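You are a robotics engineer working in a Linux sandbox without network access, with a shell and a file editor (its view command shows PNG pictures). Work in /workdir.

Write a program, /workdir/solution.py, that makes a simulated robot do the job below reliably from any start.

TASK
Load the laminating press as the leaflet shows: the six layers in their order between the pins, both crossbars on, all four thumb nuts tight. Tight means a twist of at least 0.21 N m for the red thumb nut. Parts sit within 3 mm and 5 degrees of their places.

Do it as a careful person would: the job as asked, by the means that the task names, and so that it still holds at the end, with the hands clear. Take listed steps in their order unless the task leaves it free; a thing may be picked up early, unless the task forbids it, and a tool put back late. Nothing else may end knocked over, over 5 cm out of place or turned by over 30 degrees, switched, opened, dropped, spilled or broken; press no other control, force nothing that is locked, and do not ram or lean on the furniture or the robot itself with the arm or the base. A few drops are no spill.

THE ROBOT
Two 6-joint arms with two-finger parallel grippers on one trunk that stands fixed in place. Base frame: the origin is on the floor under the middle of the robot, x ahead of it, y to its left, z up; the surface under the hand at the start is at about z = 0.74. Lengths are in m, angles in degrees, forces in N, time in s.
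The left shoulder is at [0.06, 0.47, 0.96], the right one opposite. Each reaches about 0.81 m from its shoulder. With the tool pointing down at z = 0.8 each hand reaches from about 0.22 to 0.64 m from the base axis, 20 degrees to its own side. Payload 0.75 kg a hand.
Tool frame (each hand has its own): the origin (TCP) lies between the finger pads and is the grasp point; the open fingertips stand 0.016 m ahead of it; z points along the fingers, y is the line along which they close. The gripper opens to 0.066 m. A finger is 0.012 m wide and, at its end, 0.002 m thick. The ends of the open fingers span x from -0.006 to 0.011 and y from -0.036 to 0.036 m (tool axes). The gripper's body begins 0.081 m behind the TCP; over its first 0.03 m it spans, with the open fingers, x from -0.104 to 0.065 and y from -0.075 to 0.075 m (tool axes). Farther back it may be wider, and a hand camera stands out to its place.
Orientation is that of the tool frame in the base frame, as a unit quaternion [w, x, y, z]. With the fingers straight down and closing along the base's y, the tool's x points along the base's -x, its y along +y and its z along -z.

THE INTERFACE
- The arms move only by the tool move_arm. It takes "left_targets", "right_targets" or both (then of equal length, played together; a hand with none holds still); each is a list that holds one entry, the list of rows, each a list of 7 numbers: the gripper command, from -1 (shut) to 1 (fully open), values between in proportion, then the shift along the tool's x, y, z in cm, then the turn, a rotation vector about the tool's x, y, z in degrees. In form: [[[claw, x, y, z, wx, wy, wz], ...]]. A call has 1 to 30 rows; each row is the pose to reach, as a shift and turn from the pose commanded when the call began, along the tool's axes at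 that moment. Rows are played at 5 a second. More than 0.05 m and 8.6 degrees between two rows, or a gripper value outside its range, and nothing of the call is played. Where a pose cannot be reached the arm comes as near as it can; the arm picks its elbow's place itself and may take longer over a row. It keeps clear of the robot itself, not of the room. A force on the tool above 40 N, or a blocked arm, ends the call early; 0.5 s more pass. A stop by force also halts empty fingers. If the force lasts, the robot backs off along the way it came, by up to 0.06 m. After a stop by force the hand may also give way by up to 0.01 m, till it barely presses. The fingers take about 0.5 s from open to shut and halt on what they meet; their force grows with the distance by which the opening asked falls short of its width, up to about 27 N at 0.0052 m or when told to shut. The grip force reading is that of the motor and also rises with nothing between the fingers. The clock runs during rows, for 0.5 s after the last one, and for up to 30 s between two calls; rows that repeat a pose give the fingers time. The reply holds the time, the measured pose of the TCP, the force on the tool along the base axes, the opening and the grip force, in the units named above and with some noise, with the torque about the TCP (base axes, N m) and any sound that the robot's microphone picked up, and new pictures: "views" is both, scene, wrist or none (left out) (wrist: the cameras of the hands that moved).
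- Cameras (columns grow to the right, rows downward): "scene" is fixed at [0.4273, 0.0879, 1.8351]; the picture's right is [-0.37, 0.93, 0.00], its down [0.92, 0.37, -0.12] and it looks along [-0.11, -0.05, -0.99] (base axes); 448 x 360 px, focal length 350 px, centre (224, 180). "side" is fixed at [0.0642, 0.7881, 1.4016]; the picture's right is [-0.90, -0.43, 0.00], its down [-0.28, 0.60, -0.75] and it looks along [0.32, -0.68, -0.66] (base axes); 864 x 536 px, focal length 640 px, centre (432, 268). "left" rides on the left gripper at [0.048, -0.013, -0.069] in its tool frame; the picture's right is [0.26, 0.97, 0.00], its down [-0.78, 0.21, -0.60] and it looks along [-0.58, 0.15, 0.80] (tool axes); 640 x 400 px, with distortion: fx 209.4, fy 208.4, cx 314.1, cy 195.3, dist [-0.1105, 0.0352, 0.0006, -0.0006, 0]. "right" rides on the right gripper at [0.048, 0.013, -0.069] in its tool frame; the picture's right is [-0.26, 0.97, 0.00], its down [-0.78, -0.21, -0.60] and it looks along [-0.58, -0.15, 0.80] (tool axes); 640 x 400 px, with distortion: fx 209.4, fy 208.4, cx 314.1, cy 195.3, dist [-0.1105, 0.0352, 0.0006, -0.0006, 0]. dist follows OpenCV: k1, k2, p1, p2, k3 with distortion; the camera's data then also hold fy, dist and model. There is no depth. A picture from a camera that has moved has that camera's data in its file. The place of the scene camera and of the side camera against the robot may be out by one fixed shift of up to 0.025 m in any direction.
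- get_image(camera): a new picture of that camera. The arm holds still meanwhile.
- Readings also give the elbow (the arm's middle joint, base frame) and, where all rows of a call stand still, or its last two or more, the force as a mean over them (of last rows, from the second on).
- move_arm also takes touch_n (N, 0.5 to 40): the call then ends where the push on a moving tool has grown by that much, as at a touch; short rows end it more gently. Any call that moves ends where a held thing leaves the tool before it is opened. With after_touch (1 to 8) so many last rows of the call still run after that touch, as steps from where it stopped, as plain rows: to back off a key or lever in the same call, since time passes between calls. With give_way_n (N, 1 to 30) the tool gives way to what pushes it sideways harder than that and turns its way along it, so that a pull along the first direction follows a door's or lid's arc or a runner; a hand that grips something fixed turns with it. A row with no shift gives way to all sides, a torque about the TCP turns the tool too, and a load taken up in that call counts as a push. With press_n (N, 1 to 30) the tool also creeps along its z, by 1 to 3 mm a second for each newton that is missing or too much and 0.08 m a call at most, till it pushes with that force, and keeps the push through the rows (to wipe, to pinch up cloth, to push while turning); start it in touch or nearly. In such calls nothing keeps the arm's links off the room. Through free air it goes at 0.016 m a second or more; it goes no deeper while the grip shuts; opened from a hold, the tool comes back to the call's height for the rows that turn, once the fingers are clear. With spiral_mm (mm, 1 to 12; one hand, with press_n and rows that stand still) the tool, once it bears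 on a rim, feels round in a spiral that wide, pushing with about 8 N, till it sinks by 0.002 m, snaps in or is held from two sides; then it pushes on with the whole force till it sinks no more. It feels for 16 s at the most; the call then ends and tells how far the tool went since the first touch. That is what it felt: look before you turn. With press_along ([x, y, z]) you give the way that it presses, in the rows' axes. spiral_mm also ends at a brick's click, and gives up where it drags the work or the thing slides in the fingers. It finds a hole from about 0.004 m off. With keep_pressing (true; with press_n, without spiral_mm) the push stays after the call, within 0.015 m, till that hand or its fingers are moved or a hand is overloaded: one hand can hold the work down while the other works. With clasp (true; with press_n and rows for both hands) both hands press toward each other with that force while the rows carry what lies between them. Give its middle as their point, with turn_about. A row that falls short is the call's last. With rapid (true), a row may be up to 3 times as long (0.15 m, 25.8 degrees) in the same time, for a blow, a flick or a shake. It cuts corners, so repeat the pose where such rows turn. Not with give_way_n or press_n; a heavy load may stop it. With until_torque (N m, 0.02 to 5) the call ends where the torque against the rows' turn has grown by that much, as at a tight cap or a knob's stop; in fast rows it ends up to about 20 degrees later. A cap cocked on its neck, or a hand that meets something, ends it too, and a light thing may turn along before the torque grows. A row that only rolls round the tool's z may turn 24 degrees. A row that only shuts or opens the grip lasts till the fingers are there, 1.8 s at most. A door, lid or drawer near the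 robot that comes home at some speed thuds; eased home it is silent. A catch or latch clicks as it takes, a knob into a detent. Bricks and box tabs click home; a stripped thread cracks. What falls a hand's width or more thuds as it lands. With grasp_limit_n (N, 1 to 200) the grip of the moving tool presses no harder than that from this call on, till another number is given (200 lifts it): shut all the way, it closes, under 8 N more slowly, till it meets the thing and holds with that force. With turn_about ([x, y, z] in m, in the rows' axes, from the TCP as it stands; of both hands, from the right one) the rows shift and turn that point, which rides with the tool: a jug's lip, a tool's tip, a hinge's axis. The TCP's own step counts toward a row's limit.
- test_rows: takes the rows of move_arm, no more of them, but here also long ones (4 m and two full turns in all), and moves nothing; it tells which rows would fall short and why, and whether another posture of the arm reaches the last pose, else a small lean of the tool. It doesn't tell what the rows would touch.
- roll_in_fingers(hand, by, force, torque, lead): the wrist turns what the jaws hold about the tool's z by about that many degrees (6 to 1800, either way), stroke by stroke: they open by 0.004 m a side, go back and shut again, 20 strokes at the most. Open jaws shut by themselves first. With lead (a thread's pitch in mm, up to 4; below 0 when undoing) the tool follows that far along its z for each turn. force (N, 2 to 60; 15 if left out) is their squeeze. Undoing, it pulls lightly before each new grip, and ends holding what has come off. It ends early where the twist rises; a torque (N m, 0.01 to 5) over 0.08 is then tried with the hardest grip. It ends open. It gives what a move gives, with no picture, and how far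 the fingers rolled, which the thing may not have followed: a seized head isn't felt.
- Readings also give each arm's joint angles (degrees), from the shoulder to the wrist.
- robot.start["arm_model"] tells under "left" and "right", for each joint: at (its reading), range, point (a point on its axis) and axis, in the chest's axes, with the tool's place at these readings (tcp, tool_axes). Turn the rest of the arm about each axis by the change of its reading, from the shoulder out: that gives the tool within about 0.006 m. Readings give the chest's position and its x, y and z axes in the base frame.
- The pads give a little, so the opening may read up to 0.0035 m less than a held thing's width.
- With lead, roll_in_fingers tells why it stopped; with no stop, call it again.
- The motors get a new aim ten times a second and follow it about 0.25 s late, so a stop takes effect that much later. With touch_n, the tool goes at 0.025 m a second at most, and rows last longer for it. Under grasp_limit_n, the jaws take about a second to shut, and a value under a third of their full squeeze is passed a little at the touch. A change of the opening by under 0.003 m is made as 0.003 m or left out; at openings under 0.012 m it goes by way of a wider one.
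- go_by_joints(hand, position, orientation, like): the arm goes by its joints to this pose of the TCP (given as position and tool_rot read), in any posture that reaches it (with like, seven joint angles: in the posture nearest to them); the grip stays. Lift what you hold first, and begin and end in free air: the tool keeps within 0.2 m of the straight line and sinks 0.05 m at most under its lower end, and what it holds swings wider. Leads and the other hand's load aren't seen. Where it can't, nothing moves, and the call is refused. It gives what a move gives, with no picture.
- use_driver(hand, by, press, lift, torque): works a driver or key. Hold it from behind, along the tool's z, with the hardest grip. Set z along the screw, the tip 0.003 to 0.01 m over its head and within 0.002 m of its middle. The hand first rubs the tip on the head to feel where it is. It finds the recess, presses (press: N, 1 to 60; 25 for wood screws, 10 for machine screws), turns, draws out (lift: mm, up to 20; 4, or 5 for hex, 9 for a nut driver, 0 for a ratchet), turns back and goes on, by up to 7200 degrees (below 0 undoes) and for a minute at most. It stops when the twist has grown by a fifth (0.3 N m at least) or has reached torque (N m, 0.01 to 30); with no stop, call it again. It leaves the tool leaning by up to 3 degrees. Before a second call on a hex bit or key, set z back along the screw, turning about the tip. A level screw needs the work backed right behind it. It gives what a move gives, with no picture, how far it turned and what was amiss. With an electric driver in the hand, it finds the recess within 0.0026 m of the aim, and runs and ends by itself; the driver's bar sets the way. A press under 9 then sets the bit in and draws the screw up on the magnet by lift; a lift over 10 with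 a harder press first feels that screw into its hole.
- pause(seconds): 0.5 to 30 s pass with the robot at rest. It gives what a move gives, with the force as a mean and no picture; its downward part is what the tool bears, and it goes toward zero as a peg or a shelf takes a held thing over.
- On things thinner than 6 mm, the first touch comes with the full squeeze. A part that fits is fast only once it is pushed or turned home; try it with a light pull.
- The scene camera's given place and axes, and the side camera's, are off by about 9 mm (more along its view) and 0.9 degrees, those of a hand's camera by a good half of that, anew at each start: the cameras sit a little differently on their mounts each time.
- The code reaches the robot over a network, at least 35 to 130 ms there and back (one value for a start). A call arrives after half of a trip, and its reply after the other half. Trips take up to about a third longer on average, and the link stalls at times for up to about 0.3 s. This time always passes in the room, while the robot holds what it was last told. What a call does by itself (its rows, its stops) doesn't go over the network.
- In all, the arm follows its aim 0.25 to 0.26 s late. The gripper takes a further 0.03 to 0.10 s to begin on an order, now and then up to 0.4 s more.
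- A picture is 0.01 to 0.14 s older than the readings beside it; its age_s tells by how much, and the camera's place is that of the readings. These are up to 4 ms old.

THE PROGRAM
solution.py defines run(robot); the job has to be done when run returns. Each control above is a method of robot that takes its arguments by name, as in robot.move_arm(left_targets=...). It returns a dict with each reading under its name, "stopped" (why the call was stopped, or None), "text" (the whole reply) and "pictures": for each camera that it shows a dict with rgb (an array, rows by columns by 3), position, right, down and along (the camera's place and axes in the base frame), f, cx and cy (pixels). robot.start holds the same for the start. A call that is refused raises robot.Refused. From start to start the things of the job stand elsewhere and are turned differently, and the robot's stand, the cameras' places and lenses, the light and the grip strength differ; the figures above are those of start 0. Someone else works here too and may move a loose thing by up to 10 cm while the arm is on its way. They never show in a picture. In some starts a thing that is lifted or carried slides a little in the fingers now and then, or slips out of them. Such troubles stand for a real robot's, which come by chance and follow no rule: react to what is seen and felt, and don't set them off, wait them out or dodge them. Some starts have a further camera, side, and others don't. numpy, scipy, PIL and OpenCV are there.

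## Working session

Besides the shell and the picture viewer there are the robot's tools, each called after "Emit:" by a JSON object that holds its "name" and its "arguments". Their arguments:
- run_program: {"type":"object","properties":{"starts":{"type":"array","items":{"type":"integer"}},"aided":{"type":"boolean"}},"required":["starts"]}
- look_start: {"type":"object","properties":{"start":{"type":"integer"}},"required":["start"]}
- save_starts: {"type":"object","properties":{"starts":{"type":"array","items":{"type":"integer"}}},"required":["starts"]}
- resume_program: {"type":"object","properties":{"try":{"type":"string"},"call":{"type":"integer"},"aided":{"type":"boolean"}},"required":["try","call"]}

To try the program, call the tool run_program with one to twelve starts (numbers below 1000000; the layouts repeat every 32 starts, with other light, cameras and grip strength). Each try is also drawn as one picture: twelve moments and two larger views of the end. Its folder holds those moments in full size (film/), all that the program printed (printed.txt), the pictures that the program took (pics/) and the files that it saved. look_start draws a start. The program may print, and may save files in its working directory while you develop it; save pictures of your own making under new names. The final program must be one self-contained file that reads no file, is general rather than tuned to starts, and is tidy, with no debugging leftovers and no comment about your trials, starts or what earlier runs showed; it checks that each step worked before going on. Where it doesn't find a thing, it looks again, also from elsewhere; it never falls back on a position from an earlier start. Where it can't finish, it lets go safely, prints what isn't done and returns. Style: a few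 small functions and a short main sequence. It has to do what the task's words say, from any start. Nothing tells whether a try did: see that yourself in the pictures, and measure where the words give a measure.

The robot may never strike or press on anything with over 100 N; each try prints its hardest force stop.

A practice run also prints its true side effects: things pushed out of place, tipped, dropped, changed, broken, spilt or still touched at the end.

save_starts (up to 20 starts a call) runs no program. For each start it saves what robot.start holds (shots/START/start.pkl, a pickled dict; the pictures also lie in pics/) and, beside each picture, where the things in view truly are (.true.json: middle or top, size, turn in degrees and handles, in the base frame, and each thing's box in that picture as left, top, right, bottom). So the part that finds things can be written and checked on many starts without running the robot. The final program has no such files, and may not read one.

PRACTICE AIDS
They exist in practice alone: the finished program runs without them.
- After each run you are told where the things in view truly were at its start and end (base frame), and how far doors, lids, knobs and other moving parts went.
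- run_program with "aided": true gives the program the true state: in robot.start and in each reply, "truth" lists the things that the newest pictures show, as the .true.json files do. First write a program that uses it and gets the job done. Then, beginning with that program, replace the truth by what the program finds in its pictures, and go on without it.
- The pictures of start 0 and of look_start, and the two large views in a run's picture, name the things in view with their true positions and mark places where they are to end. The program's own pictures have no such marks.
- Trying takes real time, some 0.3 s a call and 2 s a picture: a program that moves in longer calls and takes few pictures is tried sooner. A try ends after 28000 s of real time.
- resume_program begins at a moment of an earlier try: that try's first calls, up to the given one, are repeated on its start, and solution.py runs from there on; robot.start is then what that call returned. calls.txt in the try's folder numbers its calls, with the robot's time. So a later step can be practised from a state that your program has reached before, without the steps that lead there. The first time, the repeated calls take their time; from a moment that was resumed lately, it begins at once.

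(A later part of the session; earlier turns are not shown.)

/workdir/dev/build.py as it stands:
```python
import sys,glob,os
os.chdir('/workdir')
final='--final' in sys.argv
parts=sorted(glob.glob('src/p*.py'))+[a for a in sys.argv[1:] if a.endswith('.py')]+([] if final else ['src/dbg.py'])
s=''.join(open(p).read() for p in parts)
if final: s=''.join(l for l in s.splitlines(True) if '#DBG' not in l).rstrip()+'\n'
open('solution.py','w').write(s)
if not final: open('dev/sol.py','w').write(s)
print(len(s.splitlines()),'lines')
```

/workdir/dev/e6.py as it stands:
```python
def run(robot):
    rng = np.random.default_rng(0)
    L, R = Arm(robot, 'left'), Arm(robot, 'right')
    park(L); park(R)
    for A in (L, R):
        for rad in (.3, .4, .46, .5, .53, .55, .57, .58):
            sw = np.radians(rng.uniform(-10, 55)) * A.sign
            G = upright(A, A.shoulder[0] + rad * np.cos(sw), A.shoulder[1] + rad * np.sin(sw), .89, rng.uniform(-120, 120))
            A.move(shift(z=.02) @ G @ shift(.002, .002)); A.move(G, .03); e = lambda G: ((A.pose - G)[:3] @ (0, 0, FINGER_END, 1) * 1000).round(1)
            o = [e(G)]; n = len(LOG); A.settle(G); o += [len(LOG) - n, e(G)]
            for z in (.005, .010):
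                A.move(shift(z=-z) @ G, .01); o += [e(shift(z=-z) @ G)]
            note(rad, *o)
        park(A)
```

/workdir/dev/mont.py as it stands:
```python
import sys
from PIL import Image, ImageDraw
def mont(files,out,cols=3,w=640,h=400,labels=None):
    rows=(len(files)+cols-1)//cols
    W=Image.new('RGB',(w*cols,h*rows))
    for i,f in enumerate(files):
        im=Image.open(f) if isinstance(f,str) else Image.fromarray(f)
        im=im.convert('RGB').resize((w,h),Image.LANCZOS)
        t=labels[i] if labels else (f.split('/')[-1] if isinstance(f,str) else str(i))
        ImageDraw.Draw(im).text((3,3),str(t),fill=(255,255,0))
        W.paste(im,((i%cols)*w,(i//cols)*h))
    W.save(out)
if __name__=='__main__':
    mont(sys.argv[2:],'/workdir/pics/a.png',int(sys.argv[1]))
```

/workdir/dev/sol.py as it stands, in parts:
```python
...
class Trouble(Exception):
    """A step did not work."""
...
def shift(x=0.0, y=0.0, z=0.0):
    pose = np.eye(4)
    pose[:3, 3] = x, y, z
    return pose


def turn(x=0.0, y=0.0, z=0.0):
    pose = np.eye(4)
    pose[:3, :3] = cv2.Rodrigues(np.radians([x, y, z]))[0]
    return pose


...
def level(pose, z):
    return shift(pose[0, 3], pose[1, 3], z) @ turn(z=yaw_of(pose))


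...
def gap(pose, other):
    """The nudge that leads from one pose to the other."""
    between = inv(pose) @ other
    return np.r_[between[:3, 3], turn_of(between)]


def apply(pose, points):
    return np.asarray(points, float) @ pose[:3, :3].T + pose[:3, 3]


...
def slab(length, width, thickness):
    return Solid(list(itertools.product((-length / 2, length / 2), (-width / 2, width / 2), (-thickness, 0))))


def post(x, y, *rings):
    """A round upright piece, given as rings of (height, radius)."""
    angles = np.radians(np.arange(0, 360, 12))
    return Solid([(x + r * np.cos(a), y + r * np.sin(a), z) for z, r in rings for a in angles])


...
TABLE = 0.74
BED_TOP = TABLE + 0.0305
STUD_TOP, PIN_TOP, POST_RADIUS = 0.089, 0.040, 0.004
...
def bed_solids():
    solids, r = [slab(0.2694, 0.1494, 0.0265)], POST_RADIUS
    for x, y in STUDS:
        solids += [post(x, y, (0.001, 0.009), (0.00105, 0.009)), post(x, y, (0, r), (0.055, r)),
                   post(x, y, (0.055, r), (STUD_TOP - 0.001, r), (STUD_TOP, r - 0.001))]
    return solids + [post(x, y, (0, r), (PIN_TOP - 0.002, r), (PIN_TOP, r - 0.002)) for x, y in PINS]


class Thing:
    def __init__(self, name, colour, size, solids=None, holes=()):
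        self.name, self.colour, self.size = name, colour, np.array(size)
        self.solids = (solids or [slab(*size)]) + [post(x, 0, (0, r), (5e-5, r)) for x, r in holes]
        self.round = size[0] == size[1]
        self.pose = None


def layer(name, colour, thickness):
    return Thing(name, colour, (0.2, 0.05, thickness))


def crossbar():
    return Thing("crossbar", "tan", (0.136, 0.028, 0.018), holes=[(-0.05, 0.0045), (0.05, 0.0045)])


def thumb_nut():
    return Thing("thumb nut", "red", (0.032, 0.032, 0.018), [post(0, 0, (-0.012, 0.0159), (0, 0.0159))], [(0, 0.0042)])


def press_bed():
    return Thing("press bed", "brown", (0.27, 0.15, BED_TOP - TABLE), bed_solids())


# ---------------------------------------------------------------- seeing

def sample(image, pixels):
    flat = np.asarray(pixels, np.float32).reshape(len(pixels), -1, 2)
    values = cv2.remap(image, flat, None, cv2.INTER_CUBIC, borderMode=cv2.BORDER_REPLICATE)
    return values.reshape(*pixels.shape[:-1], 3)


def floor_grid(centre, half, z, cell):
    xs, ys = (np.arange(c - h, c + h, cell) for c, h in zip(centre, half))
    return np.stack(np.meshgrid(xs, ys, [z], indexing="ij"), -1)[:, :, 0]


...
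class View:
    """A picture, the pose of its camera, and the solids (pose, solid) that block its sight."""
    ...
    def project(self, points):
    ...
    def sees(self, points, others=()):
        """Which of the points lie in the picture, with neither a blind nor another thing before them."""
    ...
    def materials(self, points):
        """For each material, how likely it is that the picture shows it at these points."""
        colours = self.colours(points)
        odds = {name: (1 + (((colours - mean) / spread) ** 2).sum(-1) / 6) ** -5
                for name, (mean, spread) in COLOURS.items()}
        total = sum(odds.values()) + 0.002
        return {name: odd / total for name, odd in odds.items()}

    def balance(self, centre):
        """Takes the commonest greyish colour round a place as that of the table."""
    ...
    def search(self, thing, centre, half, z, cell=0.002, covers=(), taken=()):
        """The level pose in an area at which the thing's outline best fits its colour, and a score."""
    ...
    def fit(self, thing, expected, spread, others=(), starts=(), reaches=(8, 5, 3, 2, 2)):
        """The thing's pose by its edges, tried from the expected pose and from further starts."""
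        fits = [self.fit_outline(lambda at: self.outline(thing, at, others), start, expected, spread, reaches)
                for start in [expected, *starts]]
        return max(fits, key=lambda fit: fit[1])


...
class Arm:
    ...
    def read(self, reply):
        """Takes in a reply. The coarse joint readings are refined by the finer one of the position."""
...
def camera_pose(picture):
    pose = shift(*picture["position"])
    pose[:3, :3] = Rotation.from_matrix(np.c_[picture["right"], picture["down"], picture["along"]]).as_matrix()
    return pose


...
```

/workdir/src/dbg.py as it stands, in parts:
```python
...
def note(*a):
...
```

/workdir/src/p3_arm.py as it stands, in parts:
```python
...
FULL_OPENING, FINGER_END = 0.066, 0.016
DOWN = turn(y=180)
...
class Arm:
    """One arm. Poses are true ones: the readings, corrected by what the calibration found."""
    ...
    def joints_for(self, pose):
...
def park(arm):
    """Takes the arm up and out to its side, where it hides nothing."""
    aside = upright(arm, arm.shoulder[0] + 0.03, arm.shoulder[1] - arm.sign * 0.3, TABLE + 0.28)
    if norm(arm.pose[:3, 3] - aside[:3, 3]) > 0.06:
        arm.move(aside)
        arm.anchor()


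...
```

```bash
cd /workdir
python3 - <<'E'
p='src/p1_geometry.py';s=open(p).read()
a=s.index("class Thing:")
s=s[:a]+'''class Thing:
    """A part. Its guides are the pins or studs of the bed, whose height is given."""

    def __init__(self, name, colour, size, solids=None, holes=(), guides=STUD_TOP):
        self.name, self.colour, self.size, self.guides = name, colour, np.array(size), guides
        self.solids = (solids or [slab(*size)]) + [post(x, 0, (0, r), (5e-5, r)) for x, r in holes]
        self.round, self.thin = size[0] == size[1], size[2] < 0.006
        self.face = np.array(list(itertools.product(*(np.linspace(-s / 2, s / 2, int(s / 0.004)) for s in size[:2]), [0])))
        if self.round:
            self.face = self.face[norm(self.face, axis=1) < size[0] / 2]
        self.surface = np.vstack([self.face] + [solid.edges[0] for solid in self.solids])
        self.pose = self.seat = None


def layer(name, colour, thickness):
    return Thing(name, colour, (0.2, 0.05, thickness), guides=PIN_TOP)


def crossbar():
    return Thing("crossbar", "tan", (0.136, 0.028, 0.018), holes=[(-0.05, 0.0045), (0.05, 0.0045)])


def thumb_nut():
    return Thing("thumb nut", "red", (0.032, 0.032, 0.018), [post(0, 0, (-0.012, 0.0159), (0, 0.0159))], [(0, 0.0042)])


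def press_bed():
    return Thing("press bed", "brown", (0.27, 0.15, BED_TOP - TABLE), bed_solids())


def leaflet():
    return Thing("leaflet", "white", (0.42, 0.297, 0.002))


'''
open(p,'w').write(s)
E
python3 dev/build.py dev/e6.py
cat > dev/b8.py <<'E'
import pickle,cv2,numpy as np,sys,json
sys.path.insert(0,'/workdir/dev')
from sol import *
from mont import mont
def things(s):
    th={}
    for c in ['scene','side','left','right']:
        try:
            for t in json.load(open(f'/workdir/shots/{s}/pics/000_{c}.true.json'))['things']: th.setdefault((t['name'],tuple(t['centre'])),t)
        except FileNotFoundError: pass
    return list(th.values())
if __name__=='__main__':
  ims=[]
  PAL=dict(table=(128,128,128),floor=(90,140,200),robot=(0,0,90),black=(0,0,0),white=(255,255,255),green=(0,200,0),plywood=(255,255,0),tan=(255,140,0),brown=(120,50,0),red=(255,0,0))
  for s in range(0,32):
    p=pickle.load(open(f'/workdir/shots/{s}/start.pkl','rb'))['pictures']['scene']
    v=View(p,camera_pose(p));v.balance((.45,0))
    g=floor_grid((.5,0),(.4,.65),TABLE,.003);m=v.materials(g)
    im=sum(m[k][...,None]*np.array(c) for k,c in PAL.items())+(1-sum(m.values()))[...,None]*np.array((255,0,255))
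    ims.append(np.uint8(im*v.sees(g)[...,None])[::-1,::-1].copy())
    if s<6: print([ (t['centre'],t['size'],t['yaw'],t['tilt']) for t in things(s) if t['name']=='leaflet'])
  mont(ims[:24],'pics/a.png',4,434,267)
E
python3 dev/b8.py
```

```text
660 lines
[([0.671, 0.011, 0.873], [0.42, 0.193, 0.265], -90.0, 0)]
[([0.829, 0.173, 0.873], [0.42, 0.193, 0.265], -92.0, 0)]
[]
[([0.771, -0.115, 0.873], [0.42, 0.193, 0.265], -95.0, 0)]
[([0.681, -0.063, 0.873], [0.42, 0.193, 0.265], -92.0, 0)]
[]
```

View /workdir/pics/a.png

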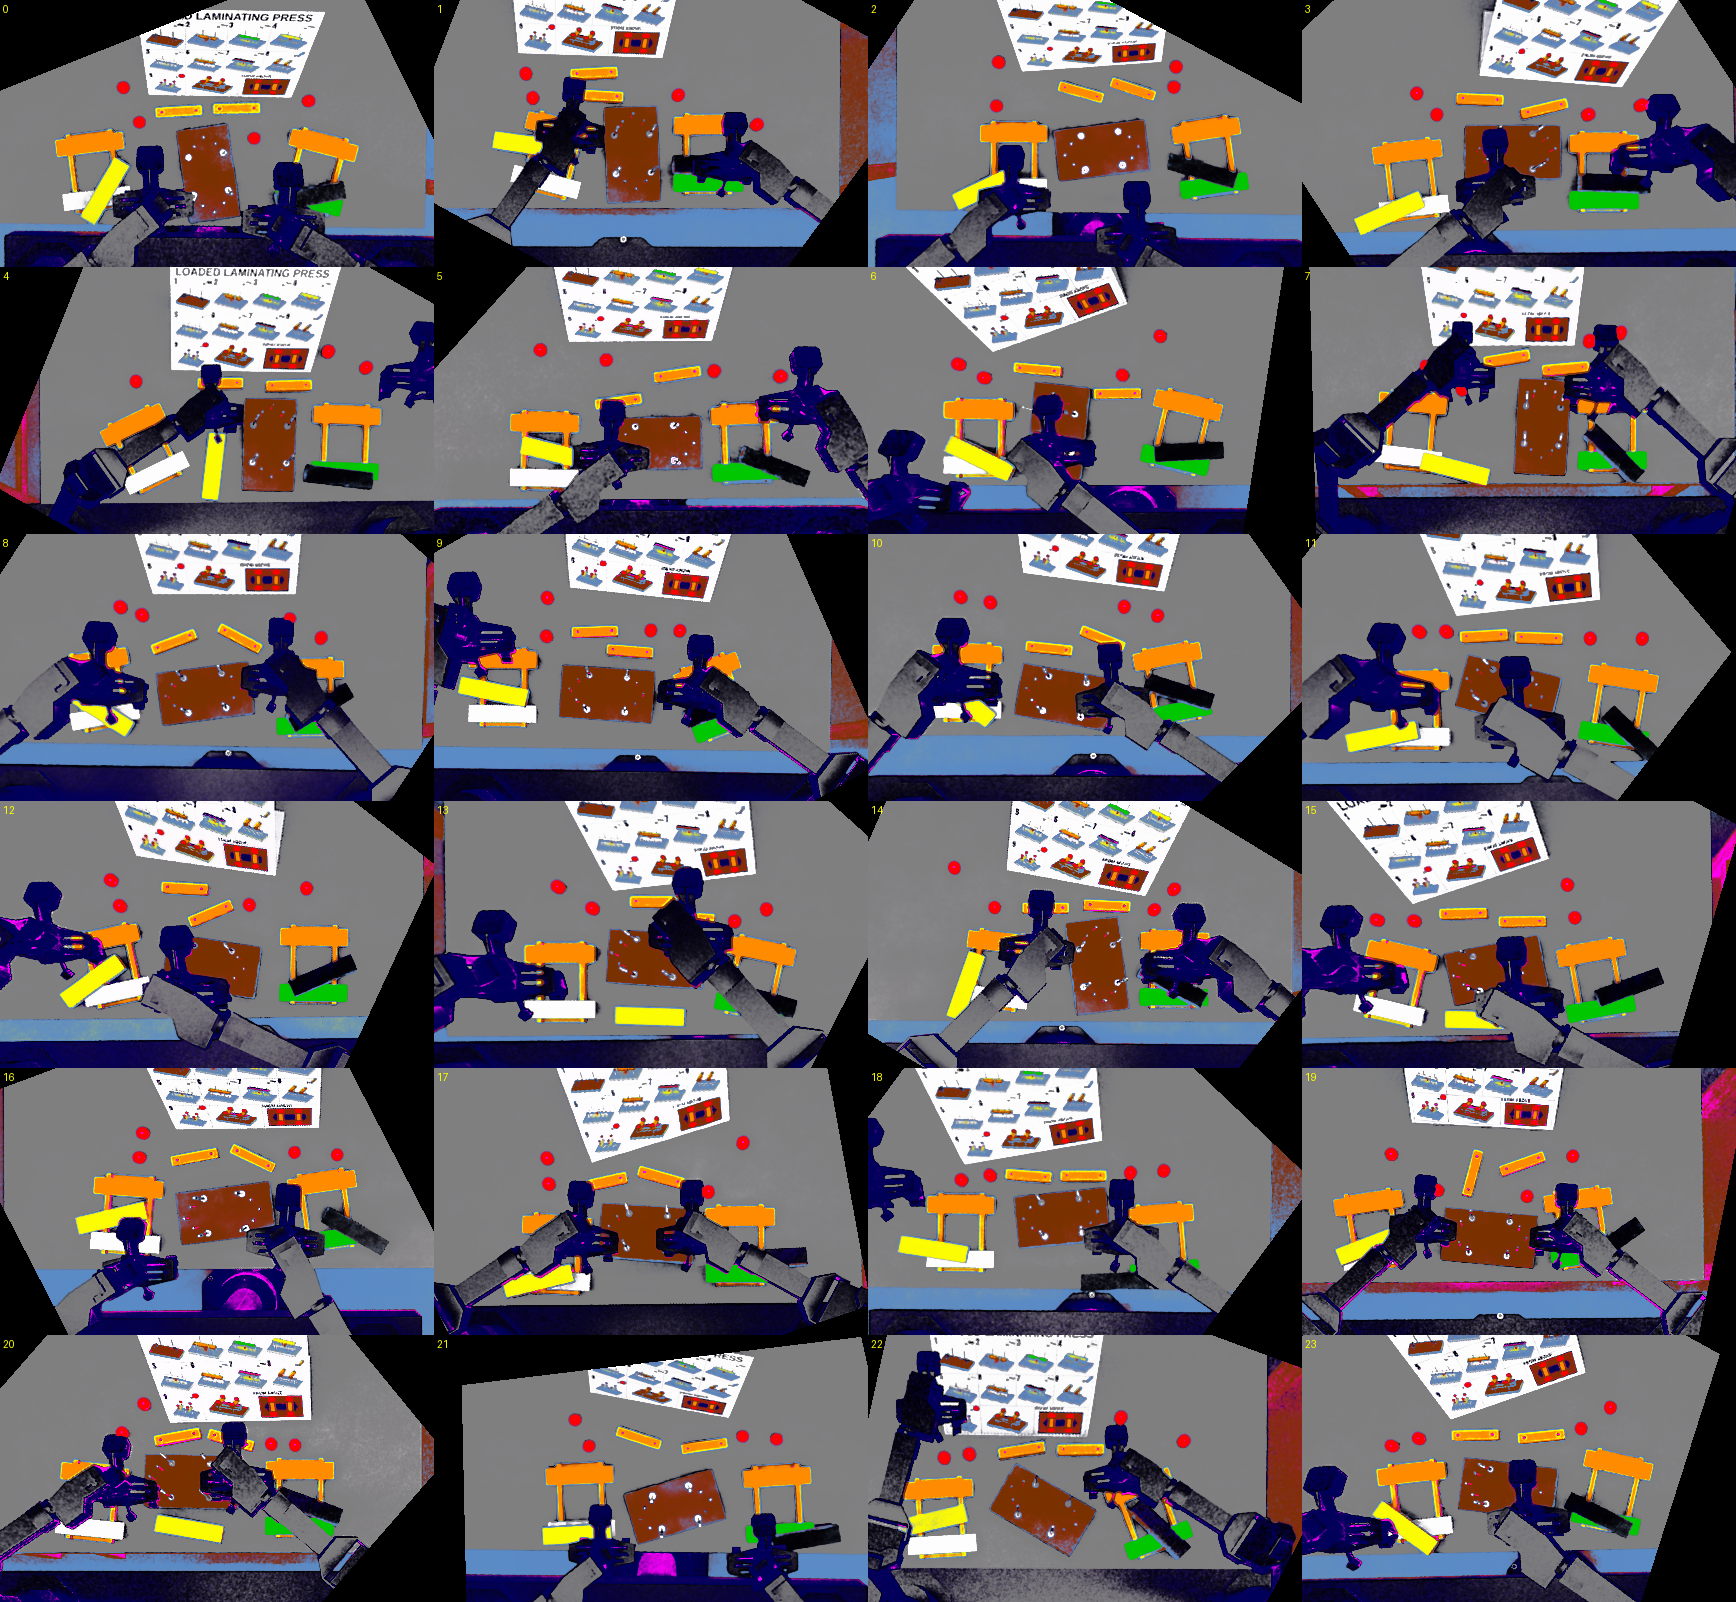

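```bash
cd /workdir && cat > src/p4_bench.py <<'E'
# ---------------------------------------------------------------- the bench

MIDDLE, HALF, CELL = np.array([0.5, 0.0]), np.array([0.45, 0.75]), 0.002
REST_TOP, CARRY_HEIGHT = TABLE + 0.014, BED_TOP + STUD_TOP + 0.022
STRIP_COLOURS = {"green", "plywood", "white", "black"}


def cells(points):
    """Indices into the maps of the table."""
    index = np.rint((points[..., :2] - MIDDLE + HALF) / CELL).astype(int)
    return tuple(np.moveaxis(np.clip(index, 0, np.rint(2 * HALF / CELL).astype(int) - 1), -1, 0))


def height_map(things, margin=2):
    heights = np.full(np.rint(2 * HALF / CELL).astype(int), TABLE - 0.008)
    for thing in things:
        points = apply(thing.pose, thing.surface)
        np.maximum.at(heights, cells(points), points[:, 2])
    return cv2.dilate(heights, cv2.getStructuringElement(cv2.MORPH_ELLIPSE, (2 * margin + 1,) * 2))


def facing(pose, like):
    """Of the two poses of a symmetric thing the one that points like the other."""
    return pose @ turn(z=180 * (pose[:3, 0] @ like[:3, 0] < 0))


def find_leaflet(view):
    """The pose of the leaning sheet, from the near edge of the largest white patch."""
    points = floor_grid(MIDDLE, HALF, TABLE, CELL)
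    white = np.uint8((view.materials(points)["white"] > 0.5) & view.sees(points))
    patch = max(cv2.findContours(white, cv2.RETR_EXTERNAL, cv2.CHAIN_APPROX_SIMPLE)[0], key=cv2.contourArea)
    corners = cv2.approxPolyDP(cv2.convexHull(patch), 4, True)[:, 0, ::-1] * CELL + MIDDLE - HALF
    sides = [(a, b) for a, b in zip(corners, np.roll(corners, 1, 0)) if abs(a - b)[1] > 0.15]
    left, right = sorted(min(sides, key=lambda side: sum(side)[0]), key=lambda corner: -corner[1])
    foot = shift(*(left + right) / 2, TABLE) @ turn(z=np.degrees(np.arctan2(*(right - left)[::-1])))
    return foot @ turn(x=63) @ shift(y=0.1485)


class Bench:
    """The arms, and the things where they were seen last."""

    def __init__(self, robot, parts):
        self.robot, self.arms = robot, [Arm(robot, "left"), Arm(robot, "right")]
        self.bed, self.leaflet, self.parts = press_bed(), leaflet(), parts
        self.scene_pose = self.free = None

    def loose(self):
        return [part for part in self.parts if part.seat is None and part.pose is not None]

    def seated(self):
        return [part for part in self.parts if part.seat is not None]

    def all_but(self, *left_out):
        return [thing for thing in [self.bed, self.leaflet] + self.loose() + self.seated() if thing not in left_out]

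    def set_bed(self, pose):
        self.bed.pose = pose
        for part in self.seated():
            part.pose = pose @ part.seat

    def make_way(self, arm):
        for other in self.arms:
            if other is not arm:
                park(other)

    def survey(self):
        """Finds everything anew with the scene camera."""
        self.make_way(None)
        picture = self.robot.get_image(camera="scene")["pictures"]["scene"]
        view = View(picture, camera_pose(picture) if self.scene_pose is None else self.scene_pose)
        view.balance(MIDDLE)
        self.leaflet.pose = find_leaflet(view)
        view.blinds = [(self.leaflet.pose @ shift(z=0.02), self.leaflet.solids[0])]
        self.survey_bed(view)
        found = self.seated()
        for part in self.parts:
            if part.seat is None:
                is_strip = part.guides == PIN_TOP
                pose, score = view.search(part, MIDDLE, (0.3, 0.6), (REST_TOP if is_strip else TABLE) + part.size[2], 0.003,
                                          STRIP_COLOURS - {part.colour} if is_strip else (),
                                          [other for other in found if other.colour == part.colour])
                note('scene', part.name, pose, score) if score < .5 or part.pose is None or norm((pose - part.pose)[:2, 3]) > .012 else 0  #DBG
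                part.pose = pose if score > 0.03 else None
                found += [part] * (part.pose is not None)
        points = floor_grid(MIDDLE, HALF, TABLE, CELL)
        self.free = cv2.medianBlur(np.uint8((view.materials(points)["table"] > 0.3) & view.sees(points)), 5) > 0
        return view

    def survey_bed(self, view):
        guess, score = view.search(self.bed, MIDDLE - (0.08, 0), (0.2, 0.35), BED_TOP, 0.003,
                                   {part.colour for part in self.seated()})
        pose, share = view.fit(self.bed, guess, (0.02, 0.02, 0.02, 0.1, 0.1, 5), reaches=(4, 3, 2, 2))
        note('scene bed', pose, score, share)  #DBG
        if score < 0.15:
            raise Trouble("the press bed is not in sight")
        if self.scene_pose is None:
            view.pose = self.scene_pose = shift(z=BED_TOP - pose[2, 3]) @ view.pose
        self.set_bed(facing(level(pose, BED_TOP), pose if self.bed.pose is None else self.bed.pose))

    def track_bed(self, view, *others):
        """Measures the bed in a hand's picture, searching for it if it has been moved."""
        expected = level(self.bed.pose, BED_TOP)
        for reaches in ((6, 4, 3, 2, 2), (14, 10, 6, 4, 3, 2, 2)):
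            self.set_bed(expected)
            pose, share = view.fit(self.bed, expected, (0.01, 0.01, 0.002, 0.4, 0.4, 3), [*self.seated(), *others], reaches=reaches)
            note('  bed', gap(expected, pose) * MM, share)  #DBG
            if share > 0.55:
                return self.set_bed(pose)
            guess, _ = view.search(self.bed, expected[:2, 3], (0.12, 0.12), BED_TOP, 0.003,
                                   {part.colour for part in [*self.seated(), *others]})
            expected = facing(guess, expected)
        raise Trouble("the press bed is not where it was")


E
cat > src/p5_plans.py <<'E'
# ---------------------------------------------------------------- planning grasps

def loft(*sections):
    """Points that fill the body through rectangles (z, x from, x to, y from, y to), given in mm."""
    sections = np.array(sections, float)
    spaced = lambda a, b: np.linspace(a, b, 2 + int(np.max(abs(b - a)) / 9))
    return np.array([(x, y, z) for a, b in zip(sections, sections[1:]) for z, x0, x1, y0, y1 in spaced(a, b)
                     for x in spaced(x0, x1) for y in spaced(y0, y1)]) / 1000


FINGER = loft((16, -3, 9, 0, 2), (-14, -13, 15, 3, 17), (-50, -28, 28, 6, 27), (-76, -20, 20, 6, 28))
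BODY = np.vstack([loft((-76, -20, 20, -76, 76), (-100, -28, 28, -76, 76)),
                  loft((-73, 45, 58, -28, 28), (-84, 20, 64, -28, 28)),
                  loft((-97, -102, -95, -24, 24), (-120, -116, -30, -24, 24)),
                  loft((-135, -35, 35, -35, 35), (-170, -35, 35, -35, 35))])


def has_room(arm, tool, opening, heights):
    """Whether the arm can bring the hand straight down to that pose without touching anything."""
    raised = shift(z=max(0.0, CARRY_HEIGHT + 0.02 - tool[2, 3])) @ tool
    if not (arm.reaches(tool) and arm.reaches(raised)):
        return False
    finger = FINGER + (0, opening / 2, 0)
    points = apply(tool, np.vstack([finger, finger * (1, -1, 1), BODY]))
    clearance = points[:, 2] - heights[cells(points)]
    return clearance[:2 * len(finger)].min() > 0 and clearance[2 * len(finger):].min() > 0.002 \
        and points[2 * len(finger):, 2].min() > REST_TOP + 0.004


def wide(thing):
    """The opening with which the fingers go round a thing."""
    return min(FULL_OPENING, thing.size[1] + 0.014)


def grasps(thing):
    """Tool poses in the thing's frame, each with a cost, the cheapest first."""
    most = 18 if thing.thin else 48
    offsets = [0] if thing.round else np.arange(-0.056, 0.057, 0.008)
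    skews = [0] if thing.round or thing.thin else range(-16, 17, 8)
    found = []
    for offset, lean, skew, yaw in itertools.product(offsets, range(-most, most + 1, 6), skews,
                                                     range(0, 360, 15 if thing.round else 180)):
        depth = thing.size[2] + 0.001 if thing.thin else 0.009 if thing.round else 0.010
        tips = shift(offset, 0, -depth) @ turn(x=skew) @ turn(z=yaw) @ turn(y=lean) @ DOWN
        cost = abs(lean) / 12 + abs(skew) / 4 + abs(offset) / 0.016 + (offset / 0.04) ** 2
        found.append((cost, tips @ shift(-0.003, 0, -FINGER_END)))
    return sorted(found, key=lambda grasp: grasp[0])


def alike(thing, pose):
    """The poses that cannot be told from this one."""
    return [pose @ turn(z=yaw) for yaw in range(0, 360, 20 if thing.round else 180)]


def plan_grasp(bench, arm, thing, goal, limit):
    """The cheapest grasp that has room both where the thing lies and at its goal, with its cost."""
    beneath = [other for other in bench.all_but(thing) if thing.thin and other.pose[2, 3] < thing.pose[2, 3]
               and other is not bench.bed]
    here = height_map(bench.all_but(thing, *beneath))
    there = height_map(bench.all_but(thing)) - 0.004 * thing.thin
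    best = (limit, None)
    for cost, grasp in grasps(thing):
        if cost >= best[0]:
            break
        tool = thing.pose @ grasp
        if has_room(arm, tool, wide(thing), here) and plan_goal(arm, thing, grasp, goal, there) is not None:
            best = min(best, (cost + abs(arm.joints_for(tool)[5]) / 500, grasp), key=lambda plan: plan[0])
    return best


def plan_goal(arm, thing, grasp, goal, heights, centre=None):
    """Of the goal's like poses that have room the one from which the camera sees most of the bed."""
    def cost(pose):
        tool = pose @ grasp
        return abs(arm.joints_for(tool)[5]) / 5000 + (0 if centre is None else norm((tool @ arm.mount - centre)[:2, 3]))

    poses = [pose for pose in alike(thing, goal) if arm.reaches(pose @ grasp)]
    return next((pose for pose in sorted(poses, key=cost) if has_room(arm, pose @ grasp, thing.size[1] + 0.008, heights)), None)


E
cat > src/p9_main.py <<'E'
def all_parts():
    cork = lambda: layer("cork pad", "tan", 0.005)
    return [cork(), layer("green backing strip", "green", 0.002), layer("plywood core", "plywood", 0.015),
            layer("white laminate strip", "white", 0.002), cork(), layer("black caul", "black", 0.018),
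            crossbar(), crossbar(), thumb_nut(), thumb_nut(), thumb_nut(), thumb_nut()]


def run(robot):
    pass
E
sed -i 's/^LOG, TRACE, VIEWS = .*/&\nMM = np.repeat([1000, 1], 3)/' src/dbg.py
python3 dev/build.py
cat > dev/b9.py <<'E'
from b8 import *
import types,sol,time
sol.park=lambda a:None
def bench_for(s):
    st=pickle.load(open(f'/workdir/shots/{s}/start.pkl','rb'))
    rb=types.SimpleNamespace(start=st,get_image=lambda camera:st)
    b=Bench(rb,all_parts());v=b.survey();return b,v
if __name__=='__main__':
  ims=[]
  for s in range(0,32):
    t=time.time();b,v=bench_for(s)
    g=floor_grid(MIDDLE,HALF,TABLE,CELL);im=np.uint8(np.clip(sample(v.rgb,v.project(g)),0,255));im[b.free]//=2
    for th in b.all_but():
        c=apply(th.pose,np.array([[1,1,0],[1,-1,0],[-1,-1,0],[-1,1,0]])*th.size/2)
        cv2.polylines(im,[np.array(cells(c)[::-1]).T.copy()],True,dict(black=(255,0,0),green=(0,255,0),white=(0,255,255),plywood=(0,0,255)).get(th.colour,(255,0,255)),2)
    ims.append(im[40:400,80:-80][::-1,::-1].copy())
  print(time.time()-t)
  mont(ims,'pics/a.png',5,354,216)
E
python3 dev/b9.py
```

```text
850 linesTraceback (most recent call last):
  File "/workdir/dev/b9.py", line 11, in <module>
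    t=time.time();b,v=bench_for(s)
                      ~~~~~~~~~^^^
  File "/workdir/dev/b9.py", line 7, in bench_for
    b=Bench(rb,all_parts());v=b.survey();return b,v
                              ~~~~~~~~^^
  File "/workdir/dev/sol.py", line 647, in survey
    self.survey_bed(view)
    ~~~~~~~~~~~~~~~^^^^^^
  File "/workdir/dev/sol.py", line 668, in survey_bed
    raise Trouble("the press bed is not in sight")
sol.Trouble: the press bed is not in sight
```

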